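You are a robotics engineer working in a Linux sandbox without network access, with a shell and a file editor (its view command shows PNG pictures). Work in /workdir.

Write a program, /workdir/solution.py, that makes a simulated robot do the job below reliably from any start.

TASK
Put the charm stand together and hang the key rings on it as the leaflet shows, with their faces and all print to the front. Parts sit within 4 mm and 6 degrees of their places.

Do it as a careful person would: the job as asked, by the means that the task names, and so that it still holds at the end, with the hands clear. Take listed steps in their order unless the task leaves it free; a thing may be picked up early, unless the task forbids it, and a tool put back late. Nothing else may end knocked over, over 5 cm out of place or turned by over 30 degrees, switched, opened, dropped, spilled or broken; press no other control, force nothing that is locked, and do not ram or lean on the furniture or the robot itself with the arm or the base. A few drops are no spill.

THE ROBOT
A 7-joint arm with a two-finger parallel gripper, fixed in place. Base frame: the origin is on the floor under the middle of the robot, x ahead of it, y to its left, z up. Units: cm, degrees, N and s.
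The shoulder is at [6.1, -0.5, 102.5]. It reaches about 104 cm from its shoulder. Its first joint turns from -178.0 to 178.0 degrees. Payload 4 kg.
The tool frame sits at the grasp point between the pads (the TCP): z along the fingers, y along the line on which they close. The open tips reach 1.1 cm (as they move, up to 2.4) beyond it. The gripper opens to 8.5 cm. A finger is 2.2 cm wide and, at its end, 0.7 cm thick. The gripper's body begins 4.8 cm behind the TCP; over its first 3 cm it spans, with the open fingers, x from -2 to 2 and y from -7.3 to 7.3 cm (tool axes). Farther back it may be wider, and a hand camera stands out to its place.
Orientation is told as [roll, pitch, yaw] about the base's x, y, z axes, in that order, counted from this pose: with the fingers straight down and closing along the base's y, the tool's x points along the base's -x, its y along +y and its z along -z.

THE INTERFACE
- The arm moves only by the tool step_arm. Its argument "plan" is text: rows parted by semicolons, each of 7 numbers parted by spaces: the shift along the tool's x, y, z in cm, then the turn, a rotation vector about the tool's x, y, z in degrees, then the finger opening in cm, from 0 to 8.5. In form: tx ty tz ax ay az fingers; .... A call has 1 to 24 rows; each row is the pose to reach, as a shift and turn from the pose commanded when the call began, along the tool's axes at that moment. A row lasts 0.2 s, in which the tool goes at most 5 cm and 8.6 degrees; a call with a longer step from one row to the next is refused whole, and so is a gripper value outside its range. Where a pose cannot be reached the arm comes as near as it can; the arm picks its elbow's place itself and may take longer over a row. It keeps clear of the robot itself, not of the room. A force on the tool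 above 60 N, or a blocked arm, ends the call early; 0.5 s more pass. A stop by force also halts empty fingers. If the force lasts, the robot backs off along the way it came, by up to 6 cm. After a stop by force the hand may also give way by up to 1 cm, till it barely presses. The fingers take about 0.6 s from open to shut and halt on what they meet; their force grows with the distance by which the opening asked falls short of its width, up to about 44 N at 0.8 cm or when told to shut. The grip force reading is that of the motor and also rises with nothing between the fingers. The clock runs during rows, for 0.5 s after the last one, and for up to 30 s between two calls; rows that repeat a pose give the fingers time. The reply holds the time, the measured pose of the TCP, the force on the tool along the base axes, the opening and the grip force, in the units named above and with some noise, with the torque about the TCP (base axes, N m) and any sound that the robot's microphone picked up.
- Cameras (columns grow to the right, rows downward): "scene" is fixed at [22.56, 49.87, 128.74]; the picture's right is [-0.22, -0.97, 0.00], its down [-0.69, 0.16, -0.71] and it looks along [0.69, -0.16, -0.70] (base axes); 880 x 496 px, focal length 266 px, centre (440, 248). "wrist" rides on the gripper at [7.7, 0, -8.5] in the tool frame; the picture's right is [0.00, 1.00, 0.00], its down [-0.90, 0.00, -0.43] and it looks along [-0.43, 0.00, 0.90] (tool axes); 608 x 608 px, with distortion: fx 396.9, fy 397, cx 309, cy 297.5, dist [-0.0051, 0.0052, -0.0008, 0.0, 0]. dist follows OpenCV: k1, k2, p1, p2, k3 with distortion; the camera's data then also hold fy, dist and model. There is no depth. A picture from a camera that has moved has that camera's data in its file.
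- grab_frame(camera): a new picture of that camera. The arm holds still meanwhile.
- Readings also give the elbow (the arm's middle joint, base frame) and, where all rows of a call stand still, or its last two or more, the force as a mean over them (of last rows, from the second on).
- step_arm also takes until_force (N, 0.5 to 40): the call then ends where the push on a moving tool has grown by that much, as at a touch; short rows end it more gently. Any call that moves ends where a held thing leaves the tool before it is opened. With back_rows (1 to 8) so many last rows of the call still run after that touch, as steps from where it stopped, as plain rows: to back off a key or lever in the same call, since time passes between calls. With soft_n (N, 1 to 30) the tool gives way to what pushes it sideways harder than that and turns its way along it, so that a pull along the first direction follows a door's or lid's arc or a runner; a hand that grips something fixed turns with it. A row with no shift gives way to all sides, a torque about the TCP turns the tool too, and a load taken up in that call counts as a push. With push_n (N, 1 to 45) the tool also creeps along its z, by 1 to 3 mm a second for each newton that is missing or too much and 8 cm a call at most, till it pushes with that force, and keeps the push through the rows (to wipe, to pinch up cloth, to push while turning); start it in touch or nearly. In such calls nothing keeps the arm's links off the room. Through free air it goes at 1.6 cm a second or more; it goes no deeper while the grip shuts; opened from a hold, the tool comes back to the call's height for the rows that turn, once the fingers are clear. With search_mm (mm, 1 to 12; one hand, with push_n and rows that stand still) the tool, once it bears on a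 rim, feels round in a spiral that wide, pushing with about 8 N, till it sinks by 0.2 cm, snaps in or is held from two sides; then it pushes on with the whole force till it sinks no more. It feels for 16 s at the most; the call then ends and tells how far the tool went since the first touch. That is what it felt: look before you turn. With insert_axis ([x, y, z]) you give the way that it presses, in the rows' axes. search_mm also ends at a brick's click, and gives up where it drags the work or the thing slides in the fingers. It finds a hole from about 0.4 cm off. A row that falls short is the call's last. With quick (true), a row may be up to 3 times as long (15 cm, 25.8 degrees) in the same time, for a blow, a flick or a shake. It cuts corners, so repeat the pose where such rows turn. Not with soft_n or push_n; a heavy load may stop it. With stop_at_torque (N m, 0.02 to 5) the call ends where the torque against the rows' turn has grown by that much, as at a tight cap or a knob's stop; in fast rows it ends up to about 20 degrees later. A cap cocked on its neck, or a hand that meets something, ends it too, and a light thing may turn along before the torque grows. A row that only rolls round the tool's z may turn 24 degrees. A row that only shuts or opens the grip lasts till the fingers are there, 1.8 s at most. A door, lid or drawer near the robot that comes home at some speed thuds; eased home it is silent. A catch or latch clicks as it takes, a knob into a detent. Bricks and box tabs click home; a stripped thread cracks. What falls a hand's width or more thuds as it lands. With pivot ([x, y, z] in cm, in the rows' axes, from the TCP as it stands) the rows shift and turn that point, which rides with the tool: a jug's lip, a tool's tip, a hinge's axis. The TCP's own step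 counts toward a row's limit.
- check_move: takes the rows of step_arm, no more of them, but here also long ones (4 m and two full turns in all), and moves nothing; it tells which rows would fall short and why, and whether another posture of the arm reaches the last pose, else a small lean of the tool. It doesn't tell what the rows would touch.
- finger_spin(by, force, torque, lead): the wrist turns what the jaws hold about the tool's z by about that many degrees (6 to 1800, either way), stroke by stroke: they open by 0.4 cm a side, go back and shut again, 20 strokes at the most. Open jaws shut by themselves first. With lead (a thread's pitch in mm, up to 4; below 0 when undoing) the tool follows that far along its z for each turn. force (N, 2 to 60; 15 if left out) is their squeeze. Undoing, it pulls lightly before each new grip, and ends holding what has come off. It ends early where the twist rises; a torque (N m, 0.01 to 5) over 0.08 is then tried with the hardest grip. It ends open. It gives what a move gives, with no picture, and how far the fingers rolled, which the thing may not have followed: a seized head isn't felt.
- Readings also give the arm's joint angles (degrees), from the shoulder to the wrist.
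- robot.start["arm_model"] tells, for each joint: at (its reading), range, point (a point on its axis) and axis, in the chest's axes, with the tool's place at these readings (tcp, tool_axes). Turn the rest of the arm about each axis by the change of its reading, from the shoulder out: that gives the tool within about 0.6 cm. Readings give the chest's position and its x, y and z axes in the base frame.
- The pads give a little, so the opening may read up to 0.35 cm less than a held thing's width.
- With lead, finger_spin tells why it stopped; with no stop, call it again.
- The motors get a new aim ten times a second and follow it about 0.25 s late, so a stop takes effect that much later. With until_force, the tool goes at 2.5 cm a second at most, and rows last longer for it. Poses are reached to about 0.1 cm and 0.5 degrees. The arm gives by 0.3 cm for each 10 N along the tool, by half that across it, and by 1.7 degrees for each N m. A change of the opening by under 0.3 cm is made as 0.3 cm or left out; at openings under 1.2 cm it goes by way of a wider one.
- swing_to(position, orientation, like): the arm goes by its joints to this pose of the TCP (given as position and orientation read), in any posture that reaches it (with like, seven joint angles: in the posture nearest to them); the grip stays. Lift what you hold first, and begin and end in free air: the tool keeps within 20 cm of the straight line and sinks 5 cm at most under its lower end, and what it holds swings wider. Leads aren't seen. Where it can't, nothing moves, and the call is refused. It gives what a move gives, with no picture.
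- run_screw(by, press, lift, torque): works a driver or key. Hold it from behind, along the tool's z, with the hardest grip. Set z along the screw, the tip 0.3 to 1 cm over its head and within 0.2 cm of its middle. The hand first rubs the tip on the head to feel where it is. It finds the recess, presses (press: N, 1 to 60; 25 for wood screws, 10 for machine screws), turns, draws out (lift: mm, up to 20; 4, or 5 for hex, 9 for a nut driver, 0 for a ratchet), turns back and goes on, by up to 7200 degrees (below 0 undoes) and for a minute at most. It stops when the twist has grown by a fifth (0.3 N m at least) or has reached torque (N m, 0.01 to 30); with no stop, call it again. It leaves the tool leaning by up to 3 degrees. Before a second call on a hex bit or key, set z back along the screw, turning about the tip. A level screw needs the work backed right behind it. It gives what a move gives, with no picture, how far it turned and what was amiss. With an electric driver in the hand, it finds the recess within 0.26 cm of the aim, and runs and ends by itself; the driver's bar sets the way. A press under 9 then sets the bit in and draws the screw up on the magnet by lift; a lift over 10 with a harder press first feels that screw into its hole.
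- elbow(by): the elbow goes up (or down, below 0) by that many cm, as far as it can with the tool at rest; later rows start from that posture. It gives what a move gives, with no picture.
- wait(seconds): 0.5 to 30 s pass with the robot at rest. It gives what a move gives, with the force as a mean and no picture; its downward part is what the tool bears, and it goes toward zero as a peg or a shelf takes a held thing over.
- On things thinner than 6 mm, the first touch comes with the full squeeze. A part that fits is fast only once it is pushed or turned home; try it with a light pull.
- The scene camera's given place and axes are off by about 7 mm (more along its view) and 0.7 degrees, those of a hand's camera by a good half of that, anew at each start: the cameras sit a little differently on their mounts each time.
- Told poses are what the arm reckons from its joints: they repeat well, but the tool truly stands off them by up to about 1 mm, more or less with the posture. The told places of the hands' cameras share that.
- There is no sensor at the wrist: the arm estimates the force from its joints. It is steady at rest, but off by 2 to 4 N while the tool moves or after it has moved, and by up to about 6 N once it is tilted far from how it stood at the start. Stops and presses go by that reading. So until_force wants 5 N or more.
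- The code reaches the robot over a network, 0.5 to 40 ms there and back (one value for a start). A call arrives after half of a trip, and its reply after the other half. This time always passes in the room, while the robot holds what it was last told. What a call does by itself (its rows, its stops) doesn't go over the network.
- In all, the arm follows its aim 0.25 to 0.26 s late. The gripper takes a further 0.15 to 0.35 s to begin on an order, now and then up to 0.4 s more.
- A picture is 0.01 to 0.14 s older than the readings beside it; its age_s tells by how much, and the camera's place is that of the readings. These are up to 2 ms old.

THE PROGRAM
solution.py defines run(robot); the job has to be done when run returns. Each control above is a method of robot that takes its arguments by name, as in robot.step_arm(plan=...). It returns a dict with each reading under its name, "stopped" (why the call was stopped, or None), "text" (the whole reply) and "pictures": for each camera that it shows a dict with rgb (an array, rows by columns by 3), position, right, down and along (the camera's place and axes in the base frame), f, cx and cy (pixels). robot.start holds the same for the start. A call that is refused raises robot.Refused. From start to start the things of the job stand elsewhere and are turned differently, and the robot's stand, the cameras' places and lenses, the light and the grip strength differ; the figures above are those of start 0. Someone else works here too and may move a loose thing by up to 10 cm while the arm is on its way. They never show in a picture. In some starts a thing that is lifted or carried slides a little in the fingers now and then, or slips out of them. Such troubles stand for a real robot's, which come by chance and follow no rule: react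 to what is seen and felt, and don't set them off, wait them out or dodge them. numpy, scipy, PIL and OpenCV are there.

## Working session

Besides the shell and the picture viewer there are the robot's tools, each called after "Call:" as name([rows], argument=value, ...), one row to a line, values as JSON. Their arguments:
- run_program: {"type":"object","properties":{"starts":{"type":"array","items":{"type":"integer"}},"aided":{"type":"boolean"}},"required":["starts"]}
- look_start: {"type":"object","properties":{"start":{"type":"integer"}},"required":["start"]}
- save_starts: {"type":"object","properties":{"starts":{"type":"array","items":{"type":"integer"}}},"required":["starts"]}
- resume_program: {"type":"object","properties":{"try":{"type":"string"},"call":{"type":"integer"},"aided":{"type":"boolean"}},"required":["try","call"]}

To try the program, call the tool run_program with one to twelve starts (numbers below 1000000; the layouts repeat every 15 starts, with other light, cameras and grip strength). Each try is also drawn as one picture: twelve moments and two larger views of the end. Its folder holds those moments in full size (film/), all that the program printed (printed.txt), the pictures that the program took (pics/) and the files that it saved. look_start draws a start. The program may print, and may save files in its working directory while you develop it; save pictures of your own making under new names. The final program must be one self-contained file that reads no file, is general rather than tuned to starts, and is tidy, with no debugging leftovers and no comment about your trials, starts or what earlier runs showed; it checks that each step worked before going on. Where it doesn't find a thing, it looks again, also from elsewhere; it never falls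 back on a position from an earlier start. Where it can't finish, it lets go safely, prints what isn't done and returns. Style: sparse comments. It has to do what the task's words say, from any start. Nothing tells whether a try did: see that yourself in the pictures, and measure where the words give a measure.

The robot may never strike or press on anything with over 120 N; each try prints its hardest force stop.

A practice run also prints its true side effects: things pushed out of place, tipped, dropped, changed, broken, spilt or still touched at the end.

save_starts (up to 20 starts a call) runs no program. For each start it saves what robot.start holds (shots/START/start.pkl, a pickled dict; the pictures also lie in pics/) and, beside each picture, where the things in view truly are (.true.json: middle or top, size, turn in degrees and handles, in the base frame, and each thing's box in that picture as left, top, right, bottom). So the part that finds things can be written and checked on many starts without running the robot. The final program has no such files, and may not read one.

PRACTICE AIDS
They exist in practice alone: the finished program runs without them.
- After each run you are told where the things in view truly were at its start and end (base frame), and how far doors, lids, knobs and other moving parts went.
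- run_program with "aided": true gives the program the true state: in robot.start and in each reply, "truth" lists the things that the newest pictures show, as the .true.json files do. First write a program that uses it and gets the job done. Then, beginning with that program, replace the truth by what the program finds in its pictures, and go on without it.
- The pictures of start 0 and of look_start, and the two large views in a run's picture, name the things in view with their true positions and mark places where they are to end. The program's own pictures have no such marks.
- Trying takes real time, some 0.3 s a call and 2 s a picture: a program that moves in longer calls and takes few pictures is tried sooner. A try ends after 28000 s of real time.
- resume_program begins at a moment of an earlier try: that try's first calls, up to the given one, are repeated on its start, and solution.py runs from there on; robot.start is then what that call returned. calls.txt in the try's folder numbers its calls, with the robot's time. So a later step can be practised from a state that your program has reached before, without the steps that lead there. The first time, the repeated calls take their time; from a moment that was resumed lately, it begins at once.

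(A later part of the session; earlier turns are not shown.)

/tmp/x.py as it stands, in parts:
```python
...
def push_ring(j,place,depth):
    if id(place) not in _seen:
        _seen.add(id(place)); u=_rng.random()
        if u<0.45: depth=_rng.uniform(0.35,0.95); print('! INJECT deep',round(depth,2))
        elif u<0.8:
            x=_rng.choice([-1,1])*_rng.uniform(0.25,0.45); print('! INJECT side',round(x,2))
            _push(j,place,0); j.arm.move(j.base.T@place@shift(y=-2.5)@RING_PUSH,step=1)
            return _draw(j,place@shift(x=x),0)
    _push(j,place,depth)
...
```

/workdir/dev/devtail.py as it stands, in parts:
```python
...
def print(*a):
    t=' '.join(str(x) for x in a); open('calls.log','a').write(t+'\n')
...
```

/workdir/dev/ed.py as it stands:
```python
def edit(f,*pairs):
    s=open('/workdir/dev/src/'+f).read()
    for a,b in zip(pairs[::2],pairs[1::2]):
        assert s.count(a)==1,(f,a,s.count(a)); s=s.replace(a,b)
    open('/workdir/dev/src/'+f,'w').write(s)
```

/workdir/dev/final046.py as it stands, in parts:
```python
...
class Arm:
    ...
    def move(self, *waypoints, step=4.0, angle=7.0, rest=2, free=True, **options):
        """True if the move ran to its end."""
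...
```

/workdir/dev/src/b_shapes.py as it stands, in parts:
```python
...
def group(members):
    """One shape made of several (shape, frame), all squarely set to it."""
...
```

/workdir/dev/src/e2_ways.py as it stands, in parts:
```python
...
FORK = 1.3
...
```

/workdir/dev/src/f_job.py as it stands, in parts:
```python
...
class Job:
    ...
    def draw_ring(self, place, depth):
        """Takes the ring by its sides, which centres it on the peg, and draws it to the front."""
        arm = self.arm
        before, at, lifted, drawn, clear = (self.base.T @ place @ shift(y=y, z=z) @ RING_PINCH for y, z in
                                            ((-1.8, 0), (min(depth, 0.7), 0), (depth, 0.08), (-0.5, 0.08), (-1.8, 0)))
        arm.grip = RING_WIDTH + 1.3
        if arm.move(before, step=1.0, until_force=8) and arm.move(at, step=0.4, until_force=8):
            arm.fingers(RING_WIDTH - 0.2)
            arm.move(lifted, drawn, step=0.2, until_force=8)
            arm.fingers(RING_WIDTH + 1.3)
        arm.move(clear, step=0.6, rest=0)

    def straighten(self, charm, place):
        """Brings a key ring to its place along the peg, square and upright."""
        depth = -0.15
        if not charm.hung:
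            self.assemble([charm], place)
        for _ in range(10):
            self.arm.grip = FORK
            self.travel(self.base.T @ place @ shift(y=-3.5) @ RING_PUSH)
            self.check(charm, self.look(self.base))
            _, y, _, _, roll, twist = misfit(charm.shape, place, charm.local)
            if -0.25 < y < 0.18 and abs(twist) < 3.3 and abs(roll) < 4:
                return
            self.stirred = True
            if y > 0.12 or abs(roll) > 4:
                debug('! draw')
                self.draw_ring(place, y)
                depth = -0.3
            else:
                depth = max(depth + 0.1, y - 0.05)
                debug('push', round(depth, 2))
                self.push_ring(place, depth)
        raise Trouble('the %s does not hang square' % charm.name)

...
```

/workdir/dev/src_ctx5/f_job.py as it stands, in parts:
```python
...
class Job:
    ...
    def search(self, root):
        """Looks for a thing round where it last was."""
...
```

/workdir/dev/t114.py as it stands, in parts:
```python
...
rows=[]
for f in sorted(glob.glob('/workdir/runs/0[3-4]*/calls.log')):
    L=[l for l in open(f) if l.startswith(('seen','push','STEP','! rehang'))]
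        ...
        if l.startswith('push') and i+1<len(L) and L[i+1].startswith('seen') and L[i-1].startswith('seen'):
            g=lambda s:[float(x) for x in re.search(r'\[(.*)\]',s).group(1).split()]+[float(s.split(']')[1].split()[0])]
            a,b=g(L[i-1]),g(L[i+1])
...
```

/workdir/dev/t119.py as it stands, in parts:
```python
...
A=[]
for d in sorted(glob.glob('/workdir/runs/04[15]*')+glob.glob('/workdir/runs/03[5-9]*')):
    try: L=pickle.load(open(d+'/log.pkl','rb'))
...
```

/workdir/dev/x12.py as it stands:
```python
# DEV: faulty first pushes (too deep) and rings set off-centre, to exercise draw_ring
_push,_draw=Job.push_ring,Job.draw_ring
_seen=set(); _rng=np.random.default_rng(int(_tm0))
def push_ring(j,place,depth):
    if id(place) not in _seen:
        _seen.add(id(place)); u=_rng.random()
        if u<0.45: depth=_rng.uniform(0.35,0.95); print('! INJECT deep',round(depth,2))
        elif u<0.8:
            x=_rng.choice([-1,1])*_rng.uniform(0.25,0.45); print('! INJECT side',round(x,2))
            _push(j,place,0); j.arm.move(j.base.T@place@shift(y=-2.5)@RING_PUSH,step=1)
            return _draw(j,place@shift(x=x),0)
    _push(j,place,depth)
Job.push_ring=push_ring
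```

Call:
run_program(starts=[312,313,314,315], aided=true)

```text
start 312: the program ran to its end; ended at 1250 s after 873 calls; force stops 0; side effects: none; picture: runs/047_start312/film.png
truly, at the start (base frame, cm): slotted stand base middle [65.3, 41.8, 75.2], turned -49.0 degrees; stepped side panel middle [74.8, 20.4, 85.4], turned -26.0 degrees; stepped side panel middle [81.6, 17.0, 85.4], turned -26.0 degrees; peg rail middle [46.1, 48.1, 76.1], turned 48.0 degrees; peg rail middle [41.7, 52.2, 76.1], turned 48.0 degrees; header sign middle [36.3, 57.1, 78.4], turned 48.0 degrees; price tag middle [69.3, 9.0, 76.5], turned -6.0 degrees; pink clay dish middle [76.3, -2.0, 75.1], turned -163.0 degrees; green clay dish middle [53.7, 29.6, 75.1], turned 95.0 degrees; orange cat key ring middle [34.2, 24.1, 77.3], turned -37.0 degrees; green cat key ring middle [49.1, 12.9, 77.3], turned -37.0 degrees; orange cat key ring middle [39.1, 20.4, 77.3], turned -37.0 degrees; green cat key ring middle [44.1, 16.6, 77.3], turned -37.0 degrees; blue bear key ring middle [42.8, 25.1, 77.3], turned -37.0 degrees; yellow bear key ring middle [47.7, 21.4, 77.3], turned -37.0 degrees; blue bear key ring middle [52.7, 17.7, 77.3], turned -37.0 degrees
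truly, at the end (base frame, cm): slotted stand base middle [62.3, 40.8, 75.2], turned -14.0 degrees; stepped side panel middle [73.9, 41.1, 85.4], turned -14.0 degrees; stepped side panel middle [52.1, 46.5, 85.4], turned -14.0 degrees; peg rail middle [62.9, 43.5, 95.1], turned -14.0 degrees; peg rail middle [62.0, 39.6, 86.3], turned -14.0 degrees; header sign middle [63.9, 47.3, 97.5], turned -14.0 degrees; price tag middle [60.7, 34.4, 77.5], turned -14.0 degrees; pink clay dish middle [54.9, 37.1, 77.0], turned -117.0 degrees; green clay dish middle [67.0, 34.0, 77.0], turned 157.0 degrees; orange cat key ring middle [64.3, 38.5, 84.4], turned -12.0 degrees; green cat key ring middle [59.5, 39.8, 84.4], turned -16.0 degrees; orange cat key ring middle [54.6, 40.9, 84.4], turned -15.0 degrees; green cat key ring middle [69.2, 37.5, 84.4], turned -12.0 degrees; blue bear key ring middle [65.2, 42.5, 93.2], turned -14.0 degrees; yellow bear key ring middle [60.3, 43.5, 93.2], turned -16.0 degrees; blue bear key ring middle [55.6, 44.8, 93.2], turned -16.0 degrees

start 313: the program ran to its end; ended at 2097 s after 1438 calls; force stops 0; side effects: none; picture: runs/047_start313/film.png
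truly, at the start (base frame, cm): slotted stand base middle [71.5, 28.0, 75.2], turned -127.0 degrees; stepped side panel middle [75.6, 6.4, 85.4], turned -42.0 degrees; stepped side panel middle [81.2, 1.3, 85.4], turned -42.0 degrees; peg rail middle [48.4, 34.0, 76.1], turned 51.0 degrees; peg rail middle [43.8, 37.8, 76.1], turned 51.0 degrees; header sign middle [38.1, 42.4, 78.4], turned 51.0 degrees; price tag middle [70.0, -8.8, 76.5], turned -51.0 degrees; pink clay dish middle [73.8, -18.7, 75.1], turned -19.0 degrees; green clay dish middle [89.3, -4.4, 75.1], turned 52.0 degrees; orange cat key ring middle [41.0, 12.5, 77.3], turned -43.0 degrees; green cat key ring middle [54.6, -0.2, 77.3], turned -43.0 degrees; orange cat key ring middle [45.6, 8.2, 77.3], turned -43.0 degrees; green cat key ring middle [50.1, 4.0, 77.3], turned -43.0 degrees; blue bear key ring middle [49.7, 12.6, 77.3], turned -43.0 degrees; yellow bear key ring middle [54.2, 8.4, 77.3], turned -43.0 degrees; blue bear key ring middle [58.7, 4.1, 77.3], turned -43.0 degrees
truly, at the end (base frame, cm): slotted stand base middle [65.7, 26.3, 75.2], turned -32.0 degrees; stepped side panel middle [76.7, 22.8, 85.4], turned -32.0 degrees; stepped side panel middle [57.8, 34.8, 85.4], turned -32.0 degrees; peg rail middle [67.1, 28.6, 95.1], turned -32.0 degrees; peg rail middle [65.0, 25.2, 86.3], turned -32.0 degrees; header sign middle [69.2, 31.8, 97.5], turned -32.0 degrees; price tag middle [62.1, 20.7, 77.5], turned -32.0 degrees; pink clay dish middle [57.4, 25.0, 77.0], turned 8.0 degrees; green clay dish middle [68.0, 18.3, 77.0], turned 80.0 degrees; orange cat key ring middle [66.8, 23.4, 84.4], turned -30.0 degrees; green cat key ring middle [71.0, 20.7, 84.4], turned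 -30.0 degrees; orange cat key ring middle [58.5, 29.0, 84.4], turned -32.0 degrees; green cat key ring middle [62.6, 26.3, 84.4], turned -33.0 degrees; blue bear key ring middle [69.0, 26.9, 93.2], turned -32.0 degrees; yellow bear key ring middle [64.6, 29.4, 93.2], turned -34.0 degrees; blue bear key ring middle [60.6, 32.4, 93.2], turned -30.0 degrees

start 314: the program ran to its end; ended at 3850 s after 2573 calls; force stops 0; side effects: none; picture: runs/047_start314/film.png
truly, at the start (base frame, cm): slotted stand base middle [61.3, 37.9, 75.2], turned 60.0 degrees; stepped side panel middle [76.7, 20.1, 85.4], turned -49.0 degrees; stepped side panel middle [81.7, 14.4, 85.4], turned -49.0 degrees; peg rail middle [34.8, 38.4, 76.1], turned 31.0 degrees; peg rail middle [31.6, 43.5, 76.1], turned 31.0 degrees; header sign middle [27.8, 49.8, 78.4], turned 31.0 degrees; price tag middle [65.7, 7.5, 76.5], turned -20.0 degrees; pink clay dish middle [82.1, 3.6, 75.1], turned 70.0 degrees; green clay dish middle [68.1, -8.3, 75.1], turned -157.0 degrees; orange cat key ring middle [39.8, 20.5, 77.3], turned -42.0 degrees; green cat key ring middle [53.6, 8.0, 77.3], turned -42.0 degrees; orange cat key ring middle [44.4, 16.3, 77.3], turned -42.0 degrees; green cat key ring middle [49.0, 12.1, 77.3], turned -42.0 degrees; blue bear key ring middle [48.4, 20.7, 77.3], turned -42.0 degrees; yellow bear key ring middle [53.0, 16.6, 77.3], turned -42.0 degrees; blue bear key ring middle [57.6, 12.4, 77.3], turned -42.0 degrees
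truly, at the end (base frame, cm): slotted stand base middle [68.6, 41.3, 75.2], turned -14.0 degrees; stepped side panel middle [80.2, 41.5, 85.4], turned -14.0 degrees; stepped side panel middle [58.5, 46.9, 85.4], turned -14.0 degrees; peg rail middle [69.2, 43.9, 95.1], turned -14.0 degrees; peg rail middle [68.3, 40.0, 86.3], turned -14.0 degrees; header sign middle [70.2, 47.7, 97.5], turned -14.0 degrees; price tag middle [66.9, 34.9, 77.5], turned -14.0 degrees; pink clay dish middle [61.3, 37.4, 77.0], turned 115.0 degrees; green clay dish middle [73.3, 34.4, 77.0], turned -111.0 degrees; orange cat key ring middle [70.6, 39.0, 84.4], turned -14.0 degrees; green cat key ring middle [65.8, 40.2, 84.4], turned -15.0 degrees; orange cat key ring middle [61.1, 42.3, 84.4], turned -14.0 degrees; green cat key ring middle [75.5, 37.7, 84.4], turned -15.0 degrees; blue bear key ring middle [71.5, 42.8, 93.2], turned -13.0 degrees; yellow bear key ring middle [66.6, 44.0, 93.2], turned -17.0 degrees; blue bear key ring middle [61.8, 45.5, 93.2], turned -40.0 degrees

start 315: the program ran to its end; ended at 846 s after 610 calls; force stops 0; side effects: none; picture: runs/047_start315/film.png
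truly, at the start (base frame, cm): slotted stand base middle [64.3, 31.9, 75.2], turned -32.0 degrees; stepped side panel middle [84.2, 20.0, 85.4], turned -74.0 degrees; stepped side panel middle [86.2, 12.7, 85.4], turned -74.0 degrees; peg rail middle [43.1, 41.3, 76.1], turned 41.0 degrees; peg rail middle [39.1, 45.9, 76.1], turned 41.0 degrees; header sign middle [34.3, 51.4, 78.4], turned 41.0 degrees; price tag middle [69.1, 5.0, 76.5], turned -45.0 degrees; pink clay dish middle [73.6, -7.9, 75.1], turned -110.0 degrees; green clay dish middle [67.1, -2.8, 75.1], turned 66.0 degrees; orange cat key ring middle [44.4, 19.3, 77.3], turned -44.0 degrees; green cat key ring middle [57.7, 6.3, 77.3], turned -44.0 degrees; orange cat key ring middle [48.9, 14.9, 77.3], turned -44.0 degrees; green cat key ring middle [53.3, 10.6, 77.3], turned -44.0 degrees; blue bear key ring middle [53.1, 19.2, 77.3], turned -44.0 degrees; yellow bear key ring middle [57.5, 14.9, 77.3], turned -44.0 degrees; blue bear key ring middle [61.9, 10.5, 77.3], turned -44.0 degrees
truly, at the end (base frame, cm): slotted stand base middle [64.6, 32.2, 75.2], turned -32.0 degrees; stepped side panel middle [75.7, 28.9, 85.4], turned -32.0 degrees; stepped side panel middle [56.6, 40.7, 85.4], turned -32.0 degrees; peg rail middle [66.0, 34.5, 95.1], turned -32.0 degrees; peg rail middle [63.9, 31.1, 86.3], turned -32.0 degrees; header sign middle [68.1, 37.8, 97.5], turned -32.0 degrees; price tag middle [61.1, 26.6, 77.5], turned -32.0 degrees; pink clay dish middle [56.4, 30.9, 77.0], turned -83.0 degrees; green clay dish middle [67.0, 24.3, 77.0], turned 94.0 degrees; orange cat key ring middle [65.7, 29.3, 84.4], turned -31.0 degrees; green cat key ring middle [70.1, 26.9, 84.4], turned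 -32.0 degrees; orange cat key ring middle [57.2, 34.6, 84.4], turned -32.0 degrees; green cat key ring middle [61.5, 32.0, 84.4], turned -31.0 degrees; blue bear key ring middle [59.4, 37.9, 93.2], turned -31.0 degrees; yellow bear key ring middle [63.6, 35.5, 93.2], turned -31.0 degrees; blue bear key ring middle [68.0, 32.8, 93.2], turned -31.0 degrees
```

```bash
cd /workdir
cat > dev/rings.py <<'E'
# compact log of the ring work: python3 dev/rings.py 047_start315 [max chars]
import sys,re
out=[]
on=False
for l in open('/workdir/runs/'+sys.argv[1]+'/calls.log'):
    if l.startswith('STEP') and 'key' in l: on=True
    if not on: continue
    if l.startswith('  #'): n=l.split()[0]; 
    if l.startswith('  #') and 'stopped' in l: out.append('<stop%s>'%n)
    if l.startswith('seen'):
        v=[float(x) for x in re.search(r'\[(.*)\]',l).group(1).split()]; nm=l.split()[1][0]
        s='%s(%.2f r%.0f t%.0f)'%(nm,v[1],v[4],v[5]); out.append(('\n'+n+' ' if not out or out[-1].endswith(')') and not out[-1].startswith('<') else '')+s)
    elif l.startswith(('push','!','Trouble')): out.append(l.strip().replace('push ','p').replace('! draw','DRAW').replace('! INJECT ','*').replace('Trouble: the ',''))
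print(' '.join(out)[:int(sys.argv[2]) if len(sys.argv)>2 else 3000])
E
for s in 315 312 313 314; do echo == $s; python3 dev/rings.py 047_start$s 2300; done
```

```text
== 315

#206 o(-0.27 r2 t1) 
#224 g(-0.44 r-2 t1) 
#242 o(-0.46 r2 t-1) 
#260 g(-0.29 r3 t-0) 
#263 o(-0.28 r2 t1) p-0.05 *deep 0.57 o(0.63 r2 t-0) DRAW o(-0.83 r-0 t-1) p-0.2 o(-0.17 r2 t-0) 
#287 g(-0.46 r1 t-5) p-0.05 *deep 0.82 g(0.75 r1 t9) 
#296 g(0.92 r-0 t0) DRAW g(-0.40 r-2 t-0) p-0.2 g(-0.13 r1 t0) 
#314 o(-0.53 r1 t-3) p-0.05 *side -0.4 o(0.19 r-2 t4) DRAW o(-0.47 r-2 t5) p-0.2 o(-0.16 r-0 t1) 
#345 g(-0.32 r1 t-0) p-0.05 *side -0.33 g(-0.59 r-0 t-1) p0.05 g(0.11 r0 t1) 
#367 o(-0.18 r1 t-0) 
#370 g(-0.16 r0 t0) 
#373 o(-0.20 r0 t1) 
#376 g(0.12 r0 t0) 
#394 b(-0.48 r2 t0) 
#412 y(-0.49 r1 t1) 
#430 b(-0.46 r2 t0) 
#448 y(-0.43 r2 t-0) 
#451 o(-0.19 r1 t0) 
#454 g(-0.16 r0 t0) 
#457 o(-0.19 r-1 t0) 
#460 g(0.11 r0 t0) 
#463 b(-0.46 r2 t-2) p-0.05 *deep 0.75 b(0.70 r2 t0) DRAW b(-0.58 r-2 t-1) p-0.2 b(-0.18 r-2 t1) 
#487 y(-0.46 r-2 t-2) p-0.05 *deep 0.88 y(0.72 r3 t9) 
#496 y(0.89 r2 t-2) DRAW y(-0.40 r2 t-1) p-0.2 y(-0.25 r1 t0) p-0.1 y(-0.10 r1 t0) 
#520 b(-0.49 r-0 t-2) p-0.05 b(-0.07 r-2 t1) 
#529 y(-0.44 r2 t-0) p-0.05 *side 0.33 y(-0.63 r-2 t5) p0.05 y(-0.03 r-2 t3) 
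#551 o(-0.18 r0 t-0) 
#554 g(-0.17 r-0 t-0) 
#557 o(-0.20 r-0 t0) 
#560 g(0.03 r0 t0) 
#563 b(-0.24 r-1 t1) 
#566 y(-0.08 r2 t0) 
#569 b(-0.05 r-1 t0) 
#572 y(-0.03 r-1 t4) p-0.05 y(-0.03 r-1 t2) 
#581 o(-0.18 r1 t-0) 
#584 g(-0.15 r-0 t0) 
#587 o(-0.19 r-0 t1) 
#590 g(0.04 r0 t1) 
#593 b(-0.23 r-1 t1) 
#596 y(-0.08 r2 t0) 
#599 b(-0.05 r-1 t1) 
#602 y(-0.04 r-1 t3)
== 312

#230 o(-0.42 r1 t-0) 
#256 g(-0.50 r3 t1) 
#274 o(-0.81 r-0 t-4) 
#292 g(-0.54 r-0 t1) 
#295 o(-0.49 r-3 t-5) p-0.05 *deep 0.92 o(0.85 r2 t-3) DRAW o(-0.45 r2 t-4) p-0.2 o(-0.27 r2 t-2) p-0.1 o(-0.17 r1 t-1) 
#325 g(-0.53 r2 t-1) p-0.05 *side 0.37 g(-0.22 r2 t-24) p0.05 g(-0.07 r-2 t-2) 
#347 o(-0.92 r-1 t-5) p-0.05 *deep 0.75 o(0.69 r-2 t1) DRAW o(-0.57 r2 t1) p-0.2 o(-0.30 r-2 t1) p-0.1 o(-0.18 r-1 t2) 
#377 g(-0.58 r1 t1) p-0.05 *side 0.26 g(-0.06 r3 t33) p0.05 g(0.04 r3 t24) p0.15 g(0.17 r-1 t15) DRAW g(0.28 r-2 t22) DRAW g(0.25 r-1 t24) DRAW g(0.18 r-2 t27) DRAW g(0.19 r-2 t27) DRAW g(0.18 r-2 t27) DRAW g(0.11 r-2 t30) p0.06 green key ring does not hang square. g(0.20 r-1 t27) DRAW g(0.16 r-1 t29) DRAW g(0.16 r-2 t29) DRAW g(0.15 r-2 t29) DRAW g(0.14 r-2 t30) DRAW g(0.13 r-1 t30) DRAW g(0.12 r-1 t30) DRAW g(0.11 r-2 t31) p0.06 g(0.06 r1 t27) p0.16 g(0.07 r2 t22) p0.26 green key ring does not hang square. g(0.21 r-2 t17) DRAW g(0.25 r-2 t22) DRAW g(0.26 r-2 t24) DRAW g(0.24 r-1 t26) DRAW g(0.21 r-2 t27) DRAW g(0.19 r-1 t27) DRAW g(0.20 r-2 t28) DRAW g(0.13 r-2 t30) DRAW g(0.13 r-2 t30) DRAW g(0.08 r-1 t30) p0.03 green key ring does not hang square. g(0.11 r-2 t29) p0.06 g(0.00 r3 t24) p0.16 g(0.02 r3 t19) p0.26 g(0.08 r-2 t6) p0.36 g(0.09 r-1 t2) 
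#657 o(-0.18 r0 t-1) 
#660 g(-0.08 r-1 t-2) 
#663 o(-0.19 r-1 t2) 
#666 g(0.08 r-2 t2) 
#684 b(-0.48 r2 t0) 
#702 y(-0.48 r1 t-1) 
#720 b(-0.61 r1 t-0) 
#738 y(-0.73 r0 t-1) 
#741 o(-0.19 r0 t-1) 
#744 g(-0.08 r-1 t-2) 
#747 o(-0.19 r-0 t2) 
#750 g(0.07 r-2 t2) 
#753 b(-0.52 r2 t-2) p-0.05 *side -0.42 b(-0.52 r2 t-5) p0.05 b(-0.11 r-2 t-2) 
#775 y(-0.46 r1 t-2) p-0.05 *deep 0.38 y(0.25 r1 t-4) DRAW y(-0.65 r2 t-6) p-0.2 y(-0.35 r3 t-6) p-0.1 y(-0.17 r2 t-2) 
#805 b(-0.62 r1 t-3) p-0.05 b(-0.02 r1 t-1) 
#814 y(-0.78 r2 t-0) p-0.05 *deep 0.61 y(0.64 r2 t1) DRAW y(-0.54 r-1 t0) p-0.2 y(-0.26 r2 t-0) p-0.1 y(-0.15 r1 t-1) 
#844 o(-0.19 r0 t-1) 
#847 g(-0.10 r-1 t-2) 
#850 o(-0.20 r-0 t2) 
#853 g(0.05 r-1 t2) 
#856 b(-0.12 r-1 t-2) 
#859 y(-0.20 r1 t-2) 
#862 b(-0.08 r1 t-0) 
#865 y(-0.15 r1 t-1)
== 313

#209 o(-0.42 r2 t-0) 
#227 g(-0.35 r1 t1) 
#245 o(-0.52 r1 t-8) 
#263 g(-0.35 r2 t1) 
#266 o(-0.42 r2 t-3) p-0.05 *side 0.3 o(0.06 r2 t-19) p0.05 o(0.10 r2 t-6) p0.15 o(0.13 r2 t-0) 
#294 g(-0.35 r0 t-2) p-0.05 *deep 0.38 g(0.20 r1 t-9) DRAW g(0.44 r1 t-18) DRAW g(0.40 r-2 t-18) DRAW g(0.40 r-2 t-19) DRAW g(0.38 r-0 t-18) DRAW g(0.36 r-1 t-19) DRAW g(0.36 r-0 t-19) DRAW g(0.41 r-0 t-17) DRAW g(0.44 r-2 t-16) DRAW green key ring does not hang square. g(0.44 r-3 t-17) DRAW g(0.45 r-2 t-17) DRAW g(0.50 r-2 t-14) DRAW g(0.52 r-0 t-13) DRAW g(0.82 r-2 t-1) DRAW g(0.38 r-3 t-19) DRAW g(0.35 r-3 t-19) DRAW g(0.31 r-2 t-20) DRAW g(0.31 r-0 t-21) DRAW g(0.29 r0 t-23) DRAW green key ring does not hang square. g(0.26 r1 t-24) DRAW g(0.21 r1 t-26) DRAW g(0.21 r2 t-25) DRAW g(0.19 r2 t-26) DRAW g(0.21 r0 t-26) DRAW g(0.20 r1 t-27) DRAW g(0.17 r1 t-28) DRAW g(0.16 r1 t-28) DRAW g(0.16 r2 t-28) DRAW g(0.15 r2 t-28) DRAW green key ring does not hang square. g(0.16 r0 t-28) DRAW g(0.14 r2 t-29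) DRAW g(0.14 r1 t-30) DRAW g(0.13 r2 t-29) DRAW g(0.12 r1 t-31) p0.07 g(0.20 r1 t-22) DRAW g(0.23 r2 t-25) DRAW g(0.16 r2 t-27) DRAW g(0.18 r1 t-27) DRAW g(0.17 r2 t-27) DRAW green key ring does not hang square. g(0.17 r2 t-27) DRAW g(0.13 r-1 t-28) DRAW g(0.16 r1 t-29) DRAW g(0.14 r1 t-29) DRAW g(0.14 r2 t-29) DRAW g(0.13 r2 t-30) DRAW g(0.08 r1 t-31) p0.03 g(0.22 r2 t-21) DRAW g(0.24 r1 t-25) DRAW g(0.18 r1 t-27) DRAW green key ring does not hang square. g(0.18 r2 t-27) DRAW g(0.17 r2 t-27) DRAW g(0.17 r1 t-28) DRAW g(0.13 r2 t-28) DRAW g(0.15 r1 t-29) DRAW g(0.14 r1 t-29) DRAW g(0.13 r2 t-29) DRAW g(0.14 r2 t-29) DRAW g(0.07 r2 t-31) p0.02 g(0.05 r-3 t-24) p0.12 green key ring does not hang square. g(0.20 r2 t-16) DRAW g(0.23 r1 t-21) DRAW g(0.23 r2 t-25) DRAW g(0.20 r1 t-27) DRAW g(0.18 r1 t-28) DRAW g(0.16 r1 t-28) DRAW g(0.12 r1 t-30) DRAW g(0.08 r2 t-31) p0.03 g(0.13 r-2 t-21) DRAW g(0.21 r2 t-26) DRAW green key ring does not hang square. o(-0.56 r0 t-9) p-0.05 *deep 0.48 o(0.44 r-2 t4) DRAW o(-0.55 r-3 t3) p-0.2 o(-0.36 r-2 t2) p-0.1 o(-0.18 r-2 t3) 
#936 g(-0.37 r1 t1) p-0.05 *deep 0.37 g(0.21 r-1 t4) DRAW g(-0.57 r-2 t5) p-0.2 g(-0.28 r-2 t3) p-0.1 g(-0.23 r-2 t3) 
#966 o(0.12 r0 t0) 
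#969 o(-0.18 r-2 t3) 
#972 g(-0.23 r-2 t3) 
#990 b(-0.40 r2 t-0) 
#1008 y(-0.51 r2 t1) 
#1026
== 314

#343 o(-0.40 r-0 t-1) 
#361 g(-0.39 r3 t0) 
#379 o(-0.43 r-1 t1) 
#405 g(-0.43 r2 t0) 
#408 o(-0.42 r3 t-4) p-0.05 *deep 0.93 o(0.84 r2 t-2) DRAW o(0.80 r0 t2) DRAW o(0.80 r-0 t0) DRAW o(0.79 r-0 t-0) DRAW o(0.81 r-1 t-1) DRAW o(0.79 r-1 t-1) DRAW o(0.80 r-0 t0) DRAW o(0.81 r-1 t1) DRAW o(0.80 r-1 t2) DRAW orange key ring does not hang square. o(0.79 r-1 t-0) DRAW o(0.79 r1 t1) DRAW o(0.79 r-1 t-0) DRAW o(0.78 r-0 t-4) DRAW o(0.79 r-1 t2) DRAW o(0.80 r-0 t1) DRAW o(0.79 r-2 t-0) DRAW o(0.79 r-1 t1) DRAW o(0.80 r-1 t0) DRAW o(0.79 r-1 t2) DRAW orange key ring does not hang square. o(0.78 r-1 t4) DRAW o(0.76 r-1 t-3) DRAW o(0.76 r-3 t-1) DRAW o(0.76 r-3 t-1) DRAW o(0.74 r-3 t1) DRAW o(0.77 r-3 t-1) DRAW o(0.77 r-3 t-1) DRAW o(0.78 r-2 t-1) DRAW o(0.81 r-0 t3) DRAW o(0.83 r-1 t-2) DRAW orange key ring does not hang square. o(0.82 r-0 t2) DRAW o(0.83 r-1 t-2) DRAW o(0.82 r-0 t2) DRAW o(0.82 r-0 t3) DRAW o(0.82 r-0 t3) DRAW o(0.82 r-0 t2) DRAW o(0.82 r-0 t3) DRAW o(0.82 r-0 t2) DRAW o(0.85 r1 t-2) DRAW o(0.84 r-1 t-2) DRAW orange key ring does not hang square. o(0.79 r0 t-3) DRAW o(0.78 r0 t-1) DRAW o(0.77 r0 t-2) DRAW o(0.78 r0 t-2) DRAW o(0.78 r-0 t-3) DRAW o(0.78 r-0 t-3) DRAW o(0.78 r-0 t-2) DRAW o(0.79 r-0 t-3) DRAW o(0.79 r0 t-1) DRAW o(0.79 r-0 t-2) DRAW orange key ring does not hang square. o(0.78 r-0 t-1) DRAW o(0.79 r-0 t-3) DRAW o(0.80 r-0 t-3) DRAW o(0.78 r0 t-1) DRAW o(0.79 r0 t-1) DRAW o(0.78 r0 t-1) DRAW o(0.79 r-0 t-3) DRAW o(0.78 r-0 t-2) DRAW o(0.80 r-1 t-2) DRAW o(0.80 r-1 t-2) DRAW orange key ring does not hang square. o(0.79 r-1 t-2) DRAW o(0.80 r-1 t-3) DRAW o(0.80 r-2 t-3) DRAW o(0.79 r-2 t-2) DRAW o(0.79 r-2 t-3) DRAW o(0.79 r-1 t-0) DRAW o(0.79 r-1 t-2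) DRAW o(0.78 r-1 t-0) DRAW o(0.82 r-0 t-2) DRAW o(0.81 r-0 t-2) DRAW orange key ring does not hang square. g(-0.35 r0 t-3) p-0.05 g(-0.21 r1 t-3) 
#1044 o(-0.32 r0 t-11) p-0.05 *deep 0.59 o(0.51 r-2 t-3) DRAW o(-0.58 r3 t-6) p-0.2 o(-0.22 r-1 t1) 
#1068 g(-0.45 r1 t0) p-0.05 *deep 0.77 g(0.76 r2 t-1) DRAW g(-0.54 r3 t-2) p-0.2 g(-0.32 r3 t-3) p-0.1 g(-0.17 r2 t-0) 
#1098 g(-0.26 r1 t-3) p-0.05 g(-0.10 r2 t-1) 
#1107 o(-0.24 r-1 t1) 
#1110 g(-0.16 r3 t-0) 
#1113 g(-0.09 r2 t-1) 
#1116 o(-0.23 r-1 t1) 
#1119 g(-0.16 r3 t-0) 
#1137 b(-0.41 r3 t1) 
#1155 y(-0.64 r2 t-0) 
#1173 b(-0.42 r2 t0) 
#1
```

```bash
cd /workdir/dev && python3 - <<'E'
from ed import edit
edit('f_job.py',
"""            if y > 0.12 or abs(roll) > 4:
""","""            if abs(twist) < 5 and (y > 0.18 or abs(roll) > 4):
""",
"depth = max(depth + 0.1, y - 0.05)","depth = min(max(depth + 0.1, y + 0.05), 1.0)",
"""        for _ in range(10):
            self.arm.grip = FORK""","""        for _ in range(12):
            self.arm.grip = FORK""",
"(min(depth, 0.7), 0)","(min(depth, 0.8), 0)",
"""        if arm.move(before, step=1.0, until_force=8) and arm.move(at, step=0.4, until_force=8):
""","""        if arm.move(before, step=1.0, until_force=8):
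            arm.move(at, step=0.4, until_force=8)
""",
'''"""Takes the ring by its sides, which centres it on the peg, and draws it to the front."""''',
'''"""Takes a ring that hangs square by its sides, which centres it on the peg, and draws it to the front."""''')
E
cd ..; sed -i 's/_rng.uniform(0.35,0.95)/_rng.uniform(0.3,0.8)/' dev/x12.py; (cat dev/x11.py; echo "import time; _tm0=time.time()*1000"; cat dev/x12.py; echo "DROPS=lambda rng: ()"; echo "LAST=99"; echo "ROWS=(5,17)") > /tmp/x.py; python3 dev/build.py /tmp/x.py
```

```text
(no output)
```

Call:
run_program(starts=[316,317,313,314], aided=true)

```text
start 316: the program ran to its end; ended at 970 s after 663 calls; force stops 0; side effects: none; picture: runs/048_start316/film.png
truly, at the start (base frame, cm): slotted stand base middle [62.4, 38.4, 75.2], turned 62.0 degrees; stepped side panel middle [73.6, 18.0, 85.4], turned -39.0 degrees; stepped side panel middle [79.6, 13.3, 85.4], turned -39.0 degrees; peg rail middle [32.8, 38.3, 76.1], turned 50.0 degrees; peg rail middle [28.2, 42.1, 76.1], turned 50.0 degrees; header sign middle [22.6, 46.8, 78.4], turned 50.0 degrees; price tag middle [57.2, 9.4, 76.5], turned -31.0 degrees; pink clay dish middle [73.6, 0.7, 75.1], turned -130.0 degrees; green clay dish middle [51.5, -0.5, 75.1], turned 35.0 degrees; orange cat key ring middle [32.0, 21.8, 77.3], turned -27.0 degrees; green cat key ring middle [48.5, 13.3, 77.3], turned -27.0 degrees; orange cat key ring middle [37.5, 19.0, 77.3], turned -27.0 degrees; green cat key ring middle [43.0, 16.1, 77.3], turned -27.0 degrees; blue bear key ring middle [40.3, 24.3, 77.3], turned -27.0 degrees; yellow bear key ring middle [45.8, 21.4, 77.3], turned -27.0 degrees; blue bear key ring middle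 [51.3, 18.6, 77.3], turned -27.0 degrees
truly, at the end (base frame, cm): slotted stand base middle [61.7, 39.7, 75.2], turned -13.0 degrees; stepped side panel middle [73.3, 40.2, 85.4], turned -13.0 degrees; stepped side panel middle [51.5, 45.1, 85.4], turned -13.0 degrees; peg rail middle [62.3, 42.4, 95.1], turned -13.0 degrees; peg rail middle [61.4, 38.5, 86.3], turned -13.0 degrees; header sign middle [63.2, 46.2, 97.5], turned -13.0 degrees; price tag middle [60.3, 33.3, 77.5], turned -13.0 degrees; pink clay dish middle [54.4, 35.8, 77.0], turned -83.0 degrees; green clay dish middle [66.6, 33.0, 77.0], turned 68.0 degrees; orange cat key ring middle [63.8, 37.4, 84.4], turned -11.0 degrees; green cat key ring middle [58.9, 38.6, 84.4], turned -13.0 degrees; orange cat key ring middle [54.1, 39.9, 84.4], turned -14.0 degrees; green cat key ring middle [68.7, 36.2, 84.4], turned -12.0 degrees; blue bear key ring middle [64.6, 41.3, 93.2], turned -12.0 degrees; yellow bear key ring middle [59.8, 42.4, 93.2], turned -14.0 degrees; blue bear key ring middle [54.9, 43.7, 93.2], turned -14.0 degrees

start 317: the program ran to its end; ended at 835 s after 583 calls; force stops 0; side effects: none; picture: runs/048_start317/film.png
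truly, at the start (base frame, cm): slotted stand base middle [66.0, 36.2, 75.2], turned -162.0 degrees; stepped side panel middle [73.7, 17.1, 85.4], turned -44.0 degrees; stepped side panel middle [79.1, 11.8, 85.4], turned -44.0 degrees; peg rail middle [45.9, 48.0, 76.1], turned 42.0 degrees; peg rail middle [41.9, 52.5, 76.1], turned 42.0 degrees; header sign middle [37.0, 58.0, 78.4], turned 42.0 degrees; price tag middle [60.1, 1.7, 76.5], turned -59.0 degrees; pink clay dish middle [92.6, 8.0, 75.1], turned 76.0 degrees; green clay dish middle [81.3, -1.3, 75.1], turned -35.0 degrees; orange cat key ring middle [37.6, 19.2, 77.3], turned -30.0 degrees; green cat key ring middle [53.8, 10.1, 77.3], turned -30.0 degrees; orange cat key ring middle [43.0, 16.2, 77.3], turned -30.0 degrees; green cat key ring middle [48.4, 13.1, 77.3], turned -30.0 degrees; blue bear key ring middle [46.0, 21.4, 77.3], turned -30.0 degrees; yellow bear key ring middle [51.4, 18.3, 77.3], turned -30.0 degrees; blue bear key ring middle [56.8, 15.3, 77.3], turned -30.0 degrees
truly, at the end (base frame, cm): slotted stand base middle [61.0, 34.6, 75.2], turned -23.0 degrees; stepped side panel middle [72.5, 32.9, 85.4], turned -23.0 degrees; stepped side panel middle [51.9, 41.8, 85.4], turned -23.0 degrees; peg rail middle [62.0, 37.1, 95.1], turned -23.0 degrees; peg rail middle [60.5, 33.4, 86.3], turned -23.0 degrees; header sign middle [63.6, 40.7, 97.5], turned -23.0 degrees; price tag middle [58.3, 28.6, 77.5], turned -23.0 degrees; pink clay dish middle [53.1, 32.0, 77.0], turned 112.0 degrees; green clay dish middle [64.5, 27.1, 77.0], turned 1.0 degrees; orange cat key ring middle [62.6, 32.0, 84.4], turned -23.0 degrees; green cat key ring middle [67.2, 30.0, 84.4], turned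 -22.0 degrees; orange cat key ring middle [53.4, 35.9, 84.4], turned -23.0 degrees; green cat key ring middle [58.0, 34.0, 84.4], turned -25.0 degrees; blue bear key ring middle [55.1, 39.8, 93.2], turned -23.0 degrees; yellow bear key ring middle [59.7, 37.8, 93.2], turned -26.0 degrees; blue bear key ring middle [64.1, 35.8, 93.2], turned -24.0 degrees

start 313: the program ran to its end; ended at 856 s after 594 calls; force stops 0; side effects: none; picture: runs/048_start313/film.png
truly, at the start (base frame, cm): slotted stand base middle [71.5, 28.0, 75.2], turned -127.0 degrees; stepped side panel middle [75.6, 6.4, 85.4], turned -42.0 degrees; stepped side panel middle [81.2, 1.3, 85.4], turned -42.0 degrees; peg rail middle [48.4, 34.0, 76.1], turned 51.0 degrees; peg rail middle [43.8, 37.8, 76.1], turned 51.0 degrees; header sign middle [38.1, 42.4, 78.4], turned 51.0 degrees; price tag middle [70.0, -8.8, 76.5], turned -51.0 degrees; pink clay dish middle [73.8, -18.7, 75.1], turned -19.0 degrees; green clay dish middle [89.3, -4.4, 75.1], turned 52.0 degrees; orange cat key ring middle [41.0, 12.5, 77.3], turned -43.0 degrees; green cat key ring middle [54.6, -0.2, 77.3], turned -43.0 degrees; orange cat key ring middle [45.6, 8.2, 77.3], turned -43.0 degrees; green cat key ring middle [50.1, 4.0, 77.3], turned -43.0 degrees; blue bear key ring middle [49.7, 12.6, 77.3], turned -43.0 degrees; yellow bear key ring middle [54.2, 8.4, 77.3], turned -43.0 degrees; blue bear key ring middle [58.7, 4.1, 77.3], turned -43.0 degrees
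truly, at the end (base frame, cm): slotted stand base middle [65.6, 26.2, 75.2], turned -33.0 degrees; stepped side panel middle [76.7, 22.7, 85.4], turned -33.0 degrees; stepped side panel middle [57.8, 34.8, 85.4], turned -33.0 degrees; peg rail middle [67.1, 28.5, 95.1], turned -33.0 degrees; peg rail middle [64.9, 25.2, 86.3], turned -33.0 degrees; header sign middle [69.2, 31.8, 97.5], turned -33.0 degrees; price tag middle [62.1, 20.7, 77.5], turned -33.0 degrees; pink clay dish middle [57.4, 25.0, 77.0], turned 9.0 degrees; green clay dish middle [67.9, 18.3, 77.0], turned 79.0 degrees; orange cat key ring middle [66.8, 23.3, 84.4], turned -33.0 degrees; green cat key ring middle [71.0, 20.7, 84.4], turned -33.0 degrees; orange cat key ring middle [58.3, 28.9, 84.4], turned -35.0 degrees; green cat key ring middle [62.6, 26.3, 84.4], turned -34.0 degrees; blue bear key ring middle [69.0, 26.7, 93.2], turned -33.0 degrees; yellow bear key ring middle [64.6, 29.5, 93.2], turned -33.0 degrees; blue bear key ring middle [60.5, 32.2, 93.2], turned -33.0 degrees

start 314: the program ran to its end; ended at 881 s after 603 calls; force stops 0; side effects: none; picture: runs/048_start314/film.png
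truly, at the start (base frame, cm): slotted stand base middle [61.3, 37.9, 75.2], turned 60.0 degrees; stepped side panel middle [76.7, 20.1, 85.4], turned -49.0 degrees; stepped side panel middle [81.7, 14.4, 85.4], turned -49.0 degrees; peg rail middle [34.8, 38.4, 76.1], turned 31.0 degrees; peg rail middle [31.6, 43.5, 76.1], turned 31.0 degrees; header sign middle [27.8, 49.8, 78.4], turned 31.0 degrees; price tag middle [65.7, 7.5, 76.5], turned -20.0 degrees; pink clay dish middle [82.1, 3.6, 75.1], turned 70.0 degrees; green clay dish middle [68.1, -8.3, 75.1], turned -157.0 degrees; orange cat key ring middle [39.8, 20.5, 77.3], turned -42.0 degrees; green cat key ring middle [53.6, 8.0, 77.3], turned -42.0 degrees; orange cat key ring middle [44.4, 16.3, 77.3], turned -42.0 degrees; green cat key ring middle [49.0, 12.1, 77.3], turned -42.0 degrees; blue bear key ring middle [48.4, 20.7, 77.3], turned -42.0 degrees; yellow bear key ring middle [53.0, 16.6, 77.3], turned -42.0 degrees; blue bear key ring middle [57.6, 12.4, 77.3], turned -42.0 degrees
truly, at the end (base frame, cm): slotted stand base middle [62.5, 38.1, 75.2], turned -14.0 degrees; stepped side panel middle [74.1, 38.4, 85.4], turned -14.0 degrees; stepped side panel middle [52.3, 43.7, 85.4], turned -14.0 degrees; peg rail middle [63.1, 40.8, 95.1], turned -14.0 degrees; peg rail middle [62.2, 36.9, 86.3], turned -14.0 degrees; header sign middle [64.0, 44.5, 97.5], turned -14.0 degrees; price tag middle [60.9, 31.8, 77.5], turned -14.0 degrees; pink clay dish middle [55.2, 34.3, 77.0], turned 116.0 degrees; green clay dish middle [67.3, 31.4, 77.0], turned -111.0 degrees; orange cat key ring middle [64.4, 35.8, 84.4], turned -14.0 degrees; green cat key ring middle [59.6, 37.2, 84.4], turned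 -15.0 degrees; orange cat key ring middle [54.7, 38.2, 84.4], turned -16.0 degrees; green cat key ring middle [69.3, 34.6, 84.4], turned -14.0 degrees; blue bear key ring middle [65.4, 40.0, 93.2], turned -15.0 degrees; yellow bear key ring middle [60.5, 40.8, 93.2], turned -15.0 degrees; blue bear key ring middle [55.8, 42.2, 93.2], turned -16.0 degrees
```

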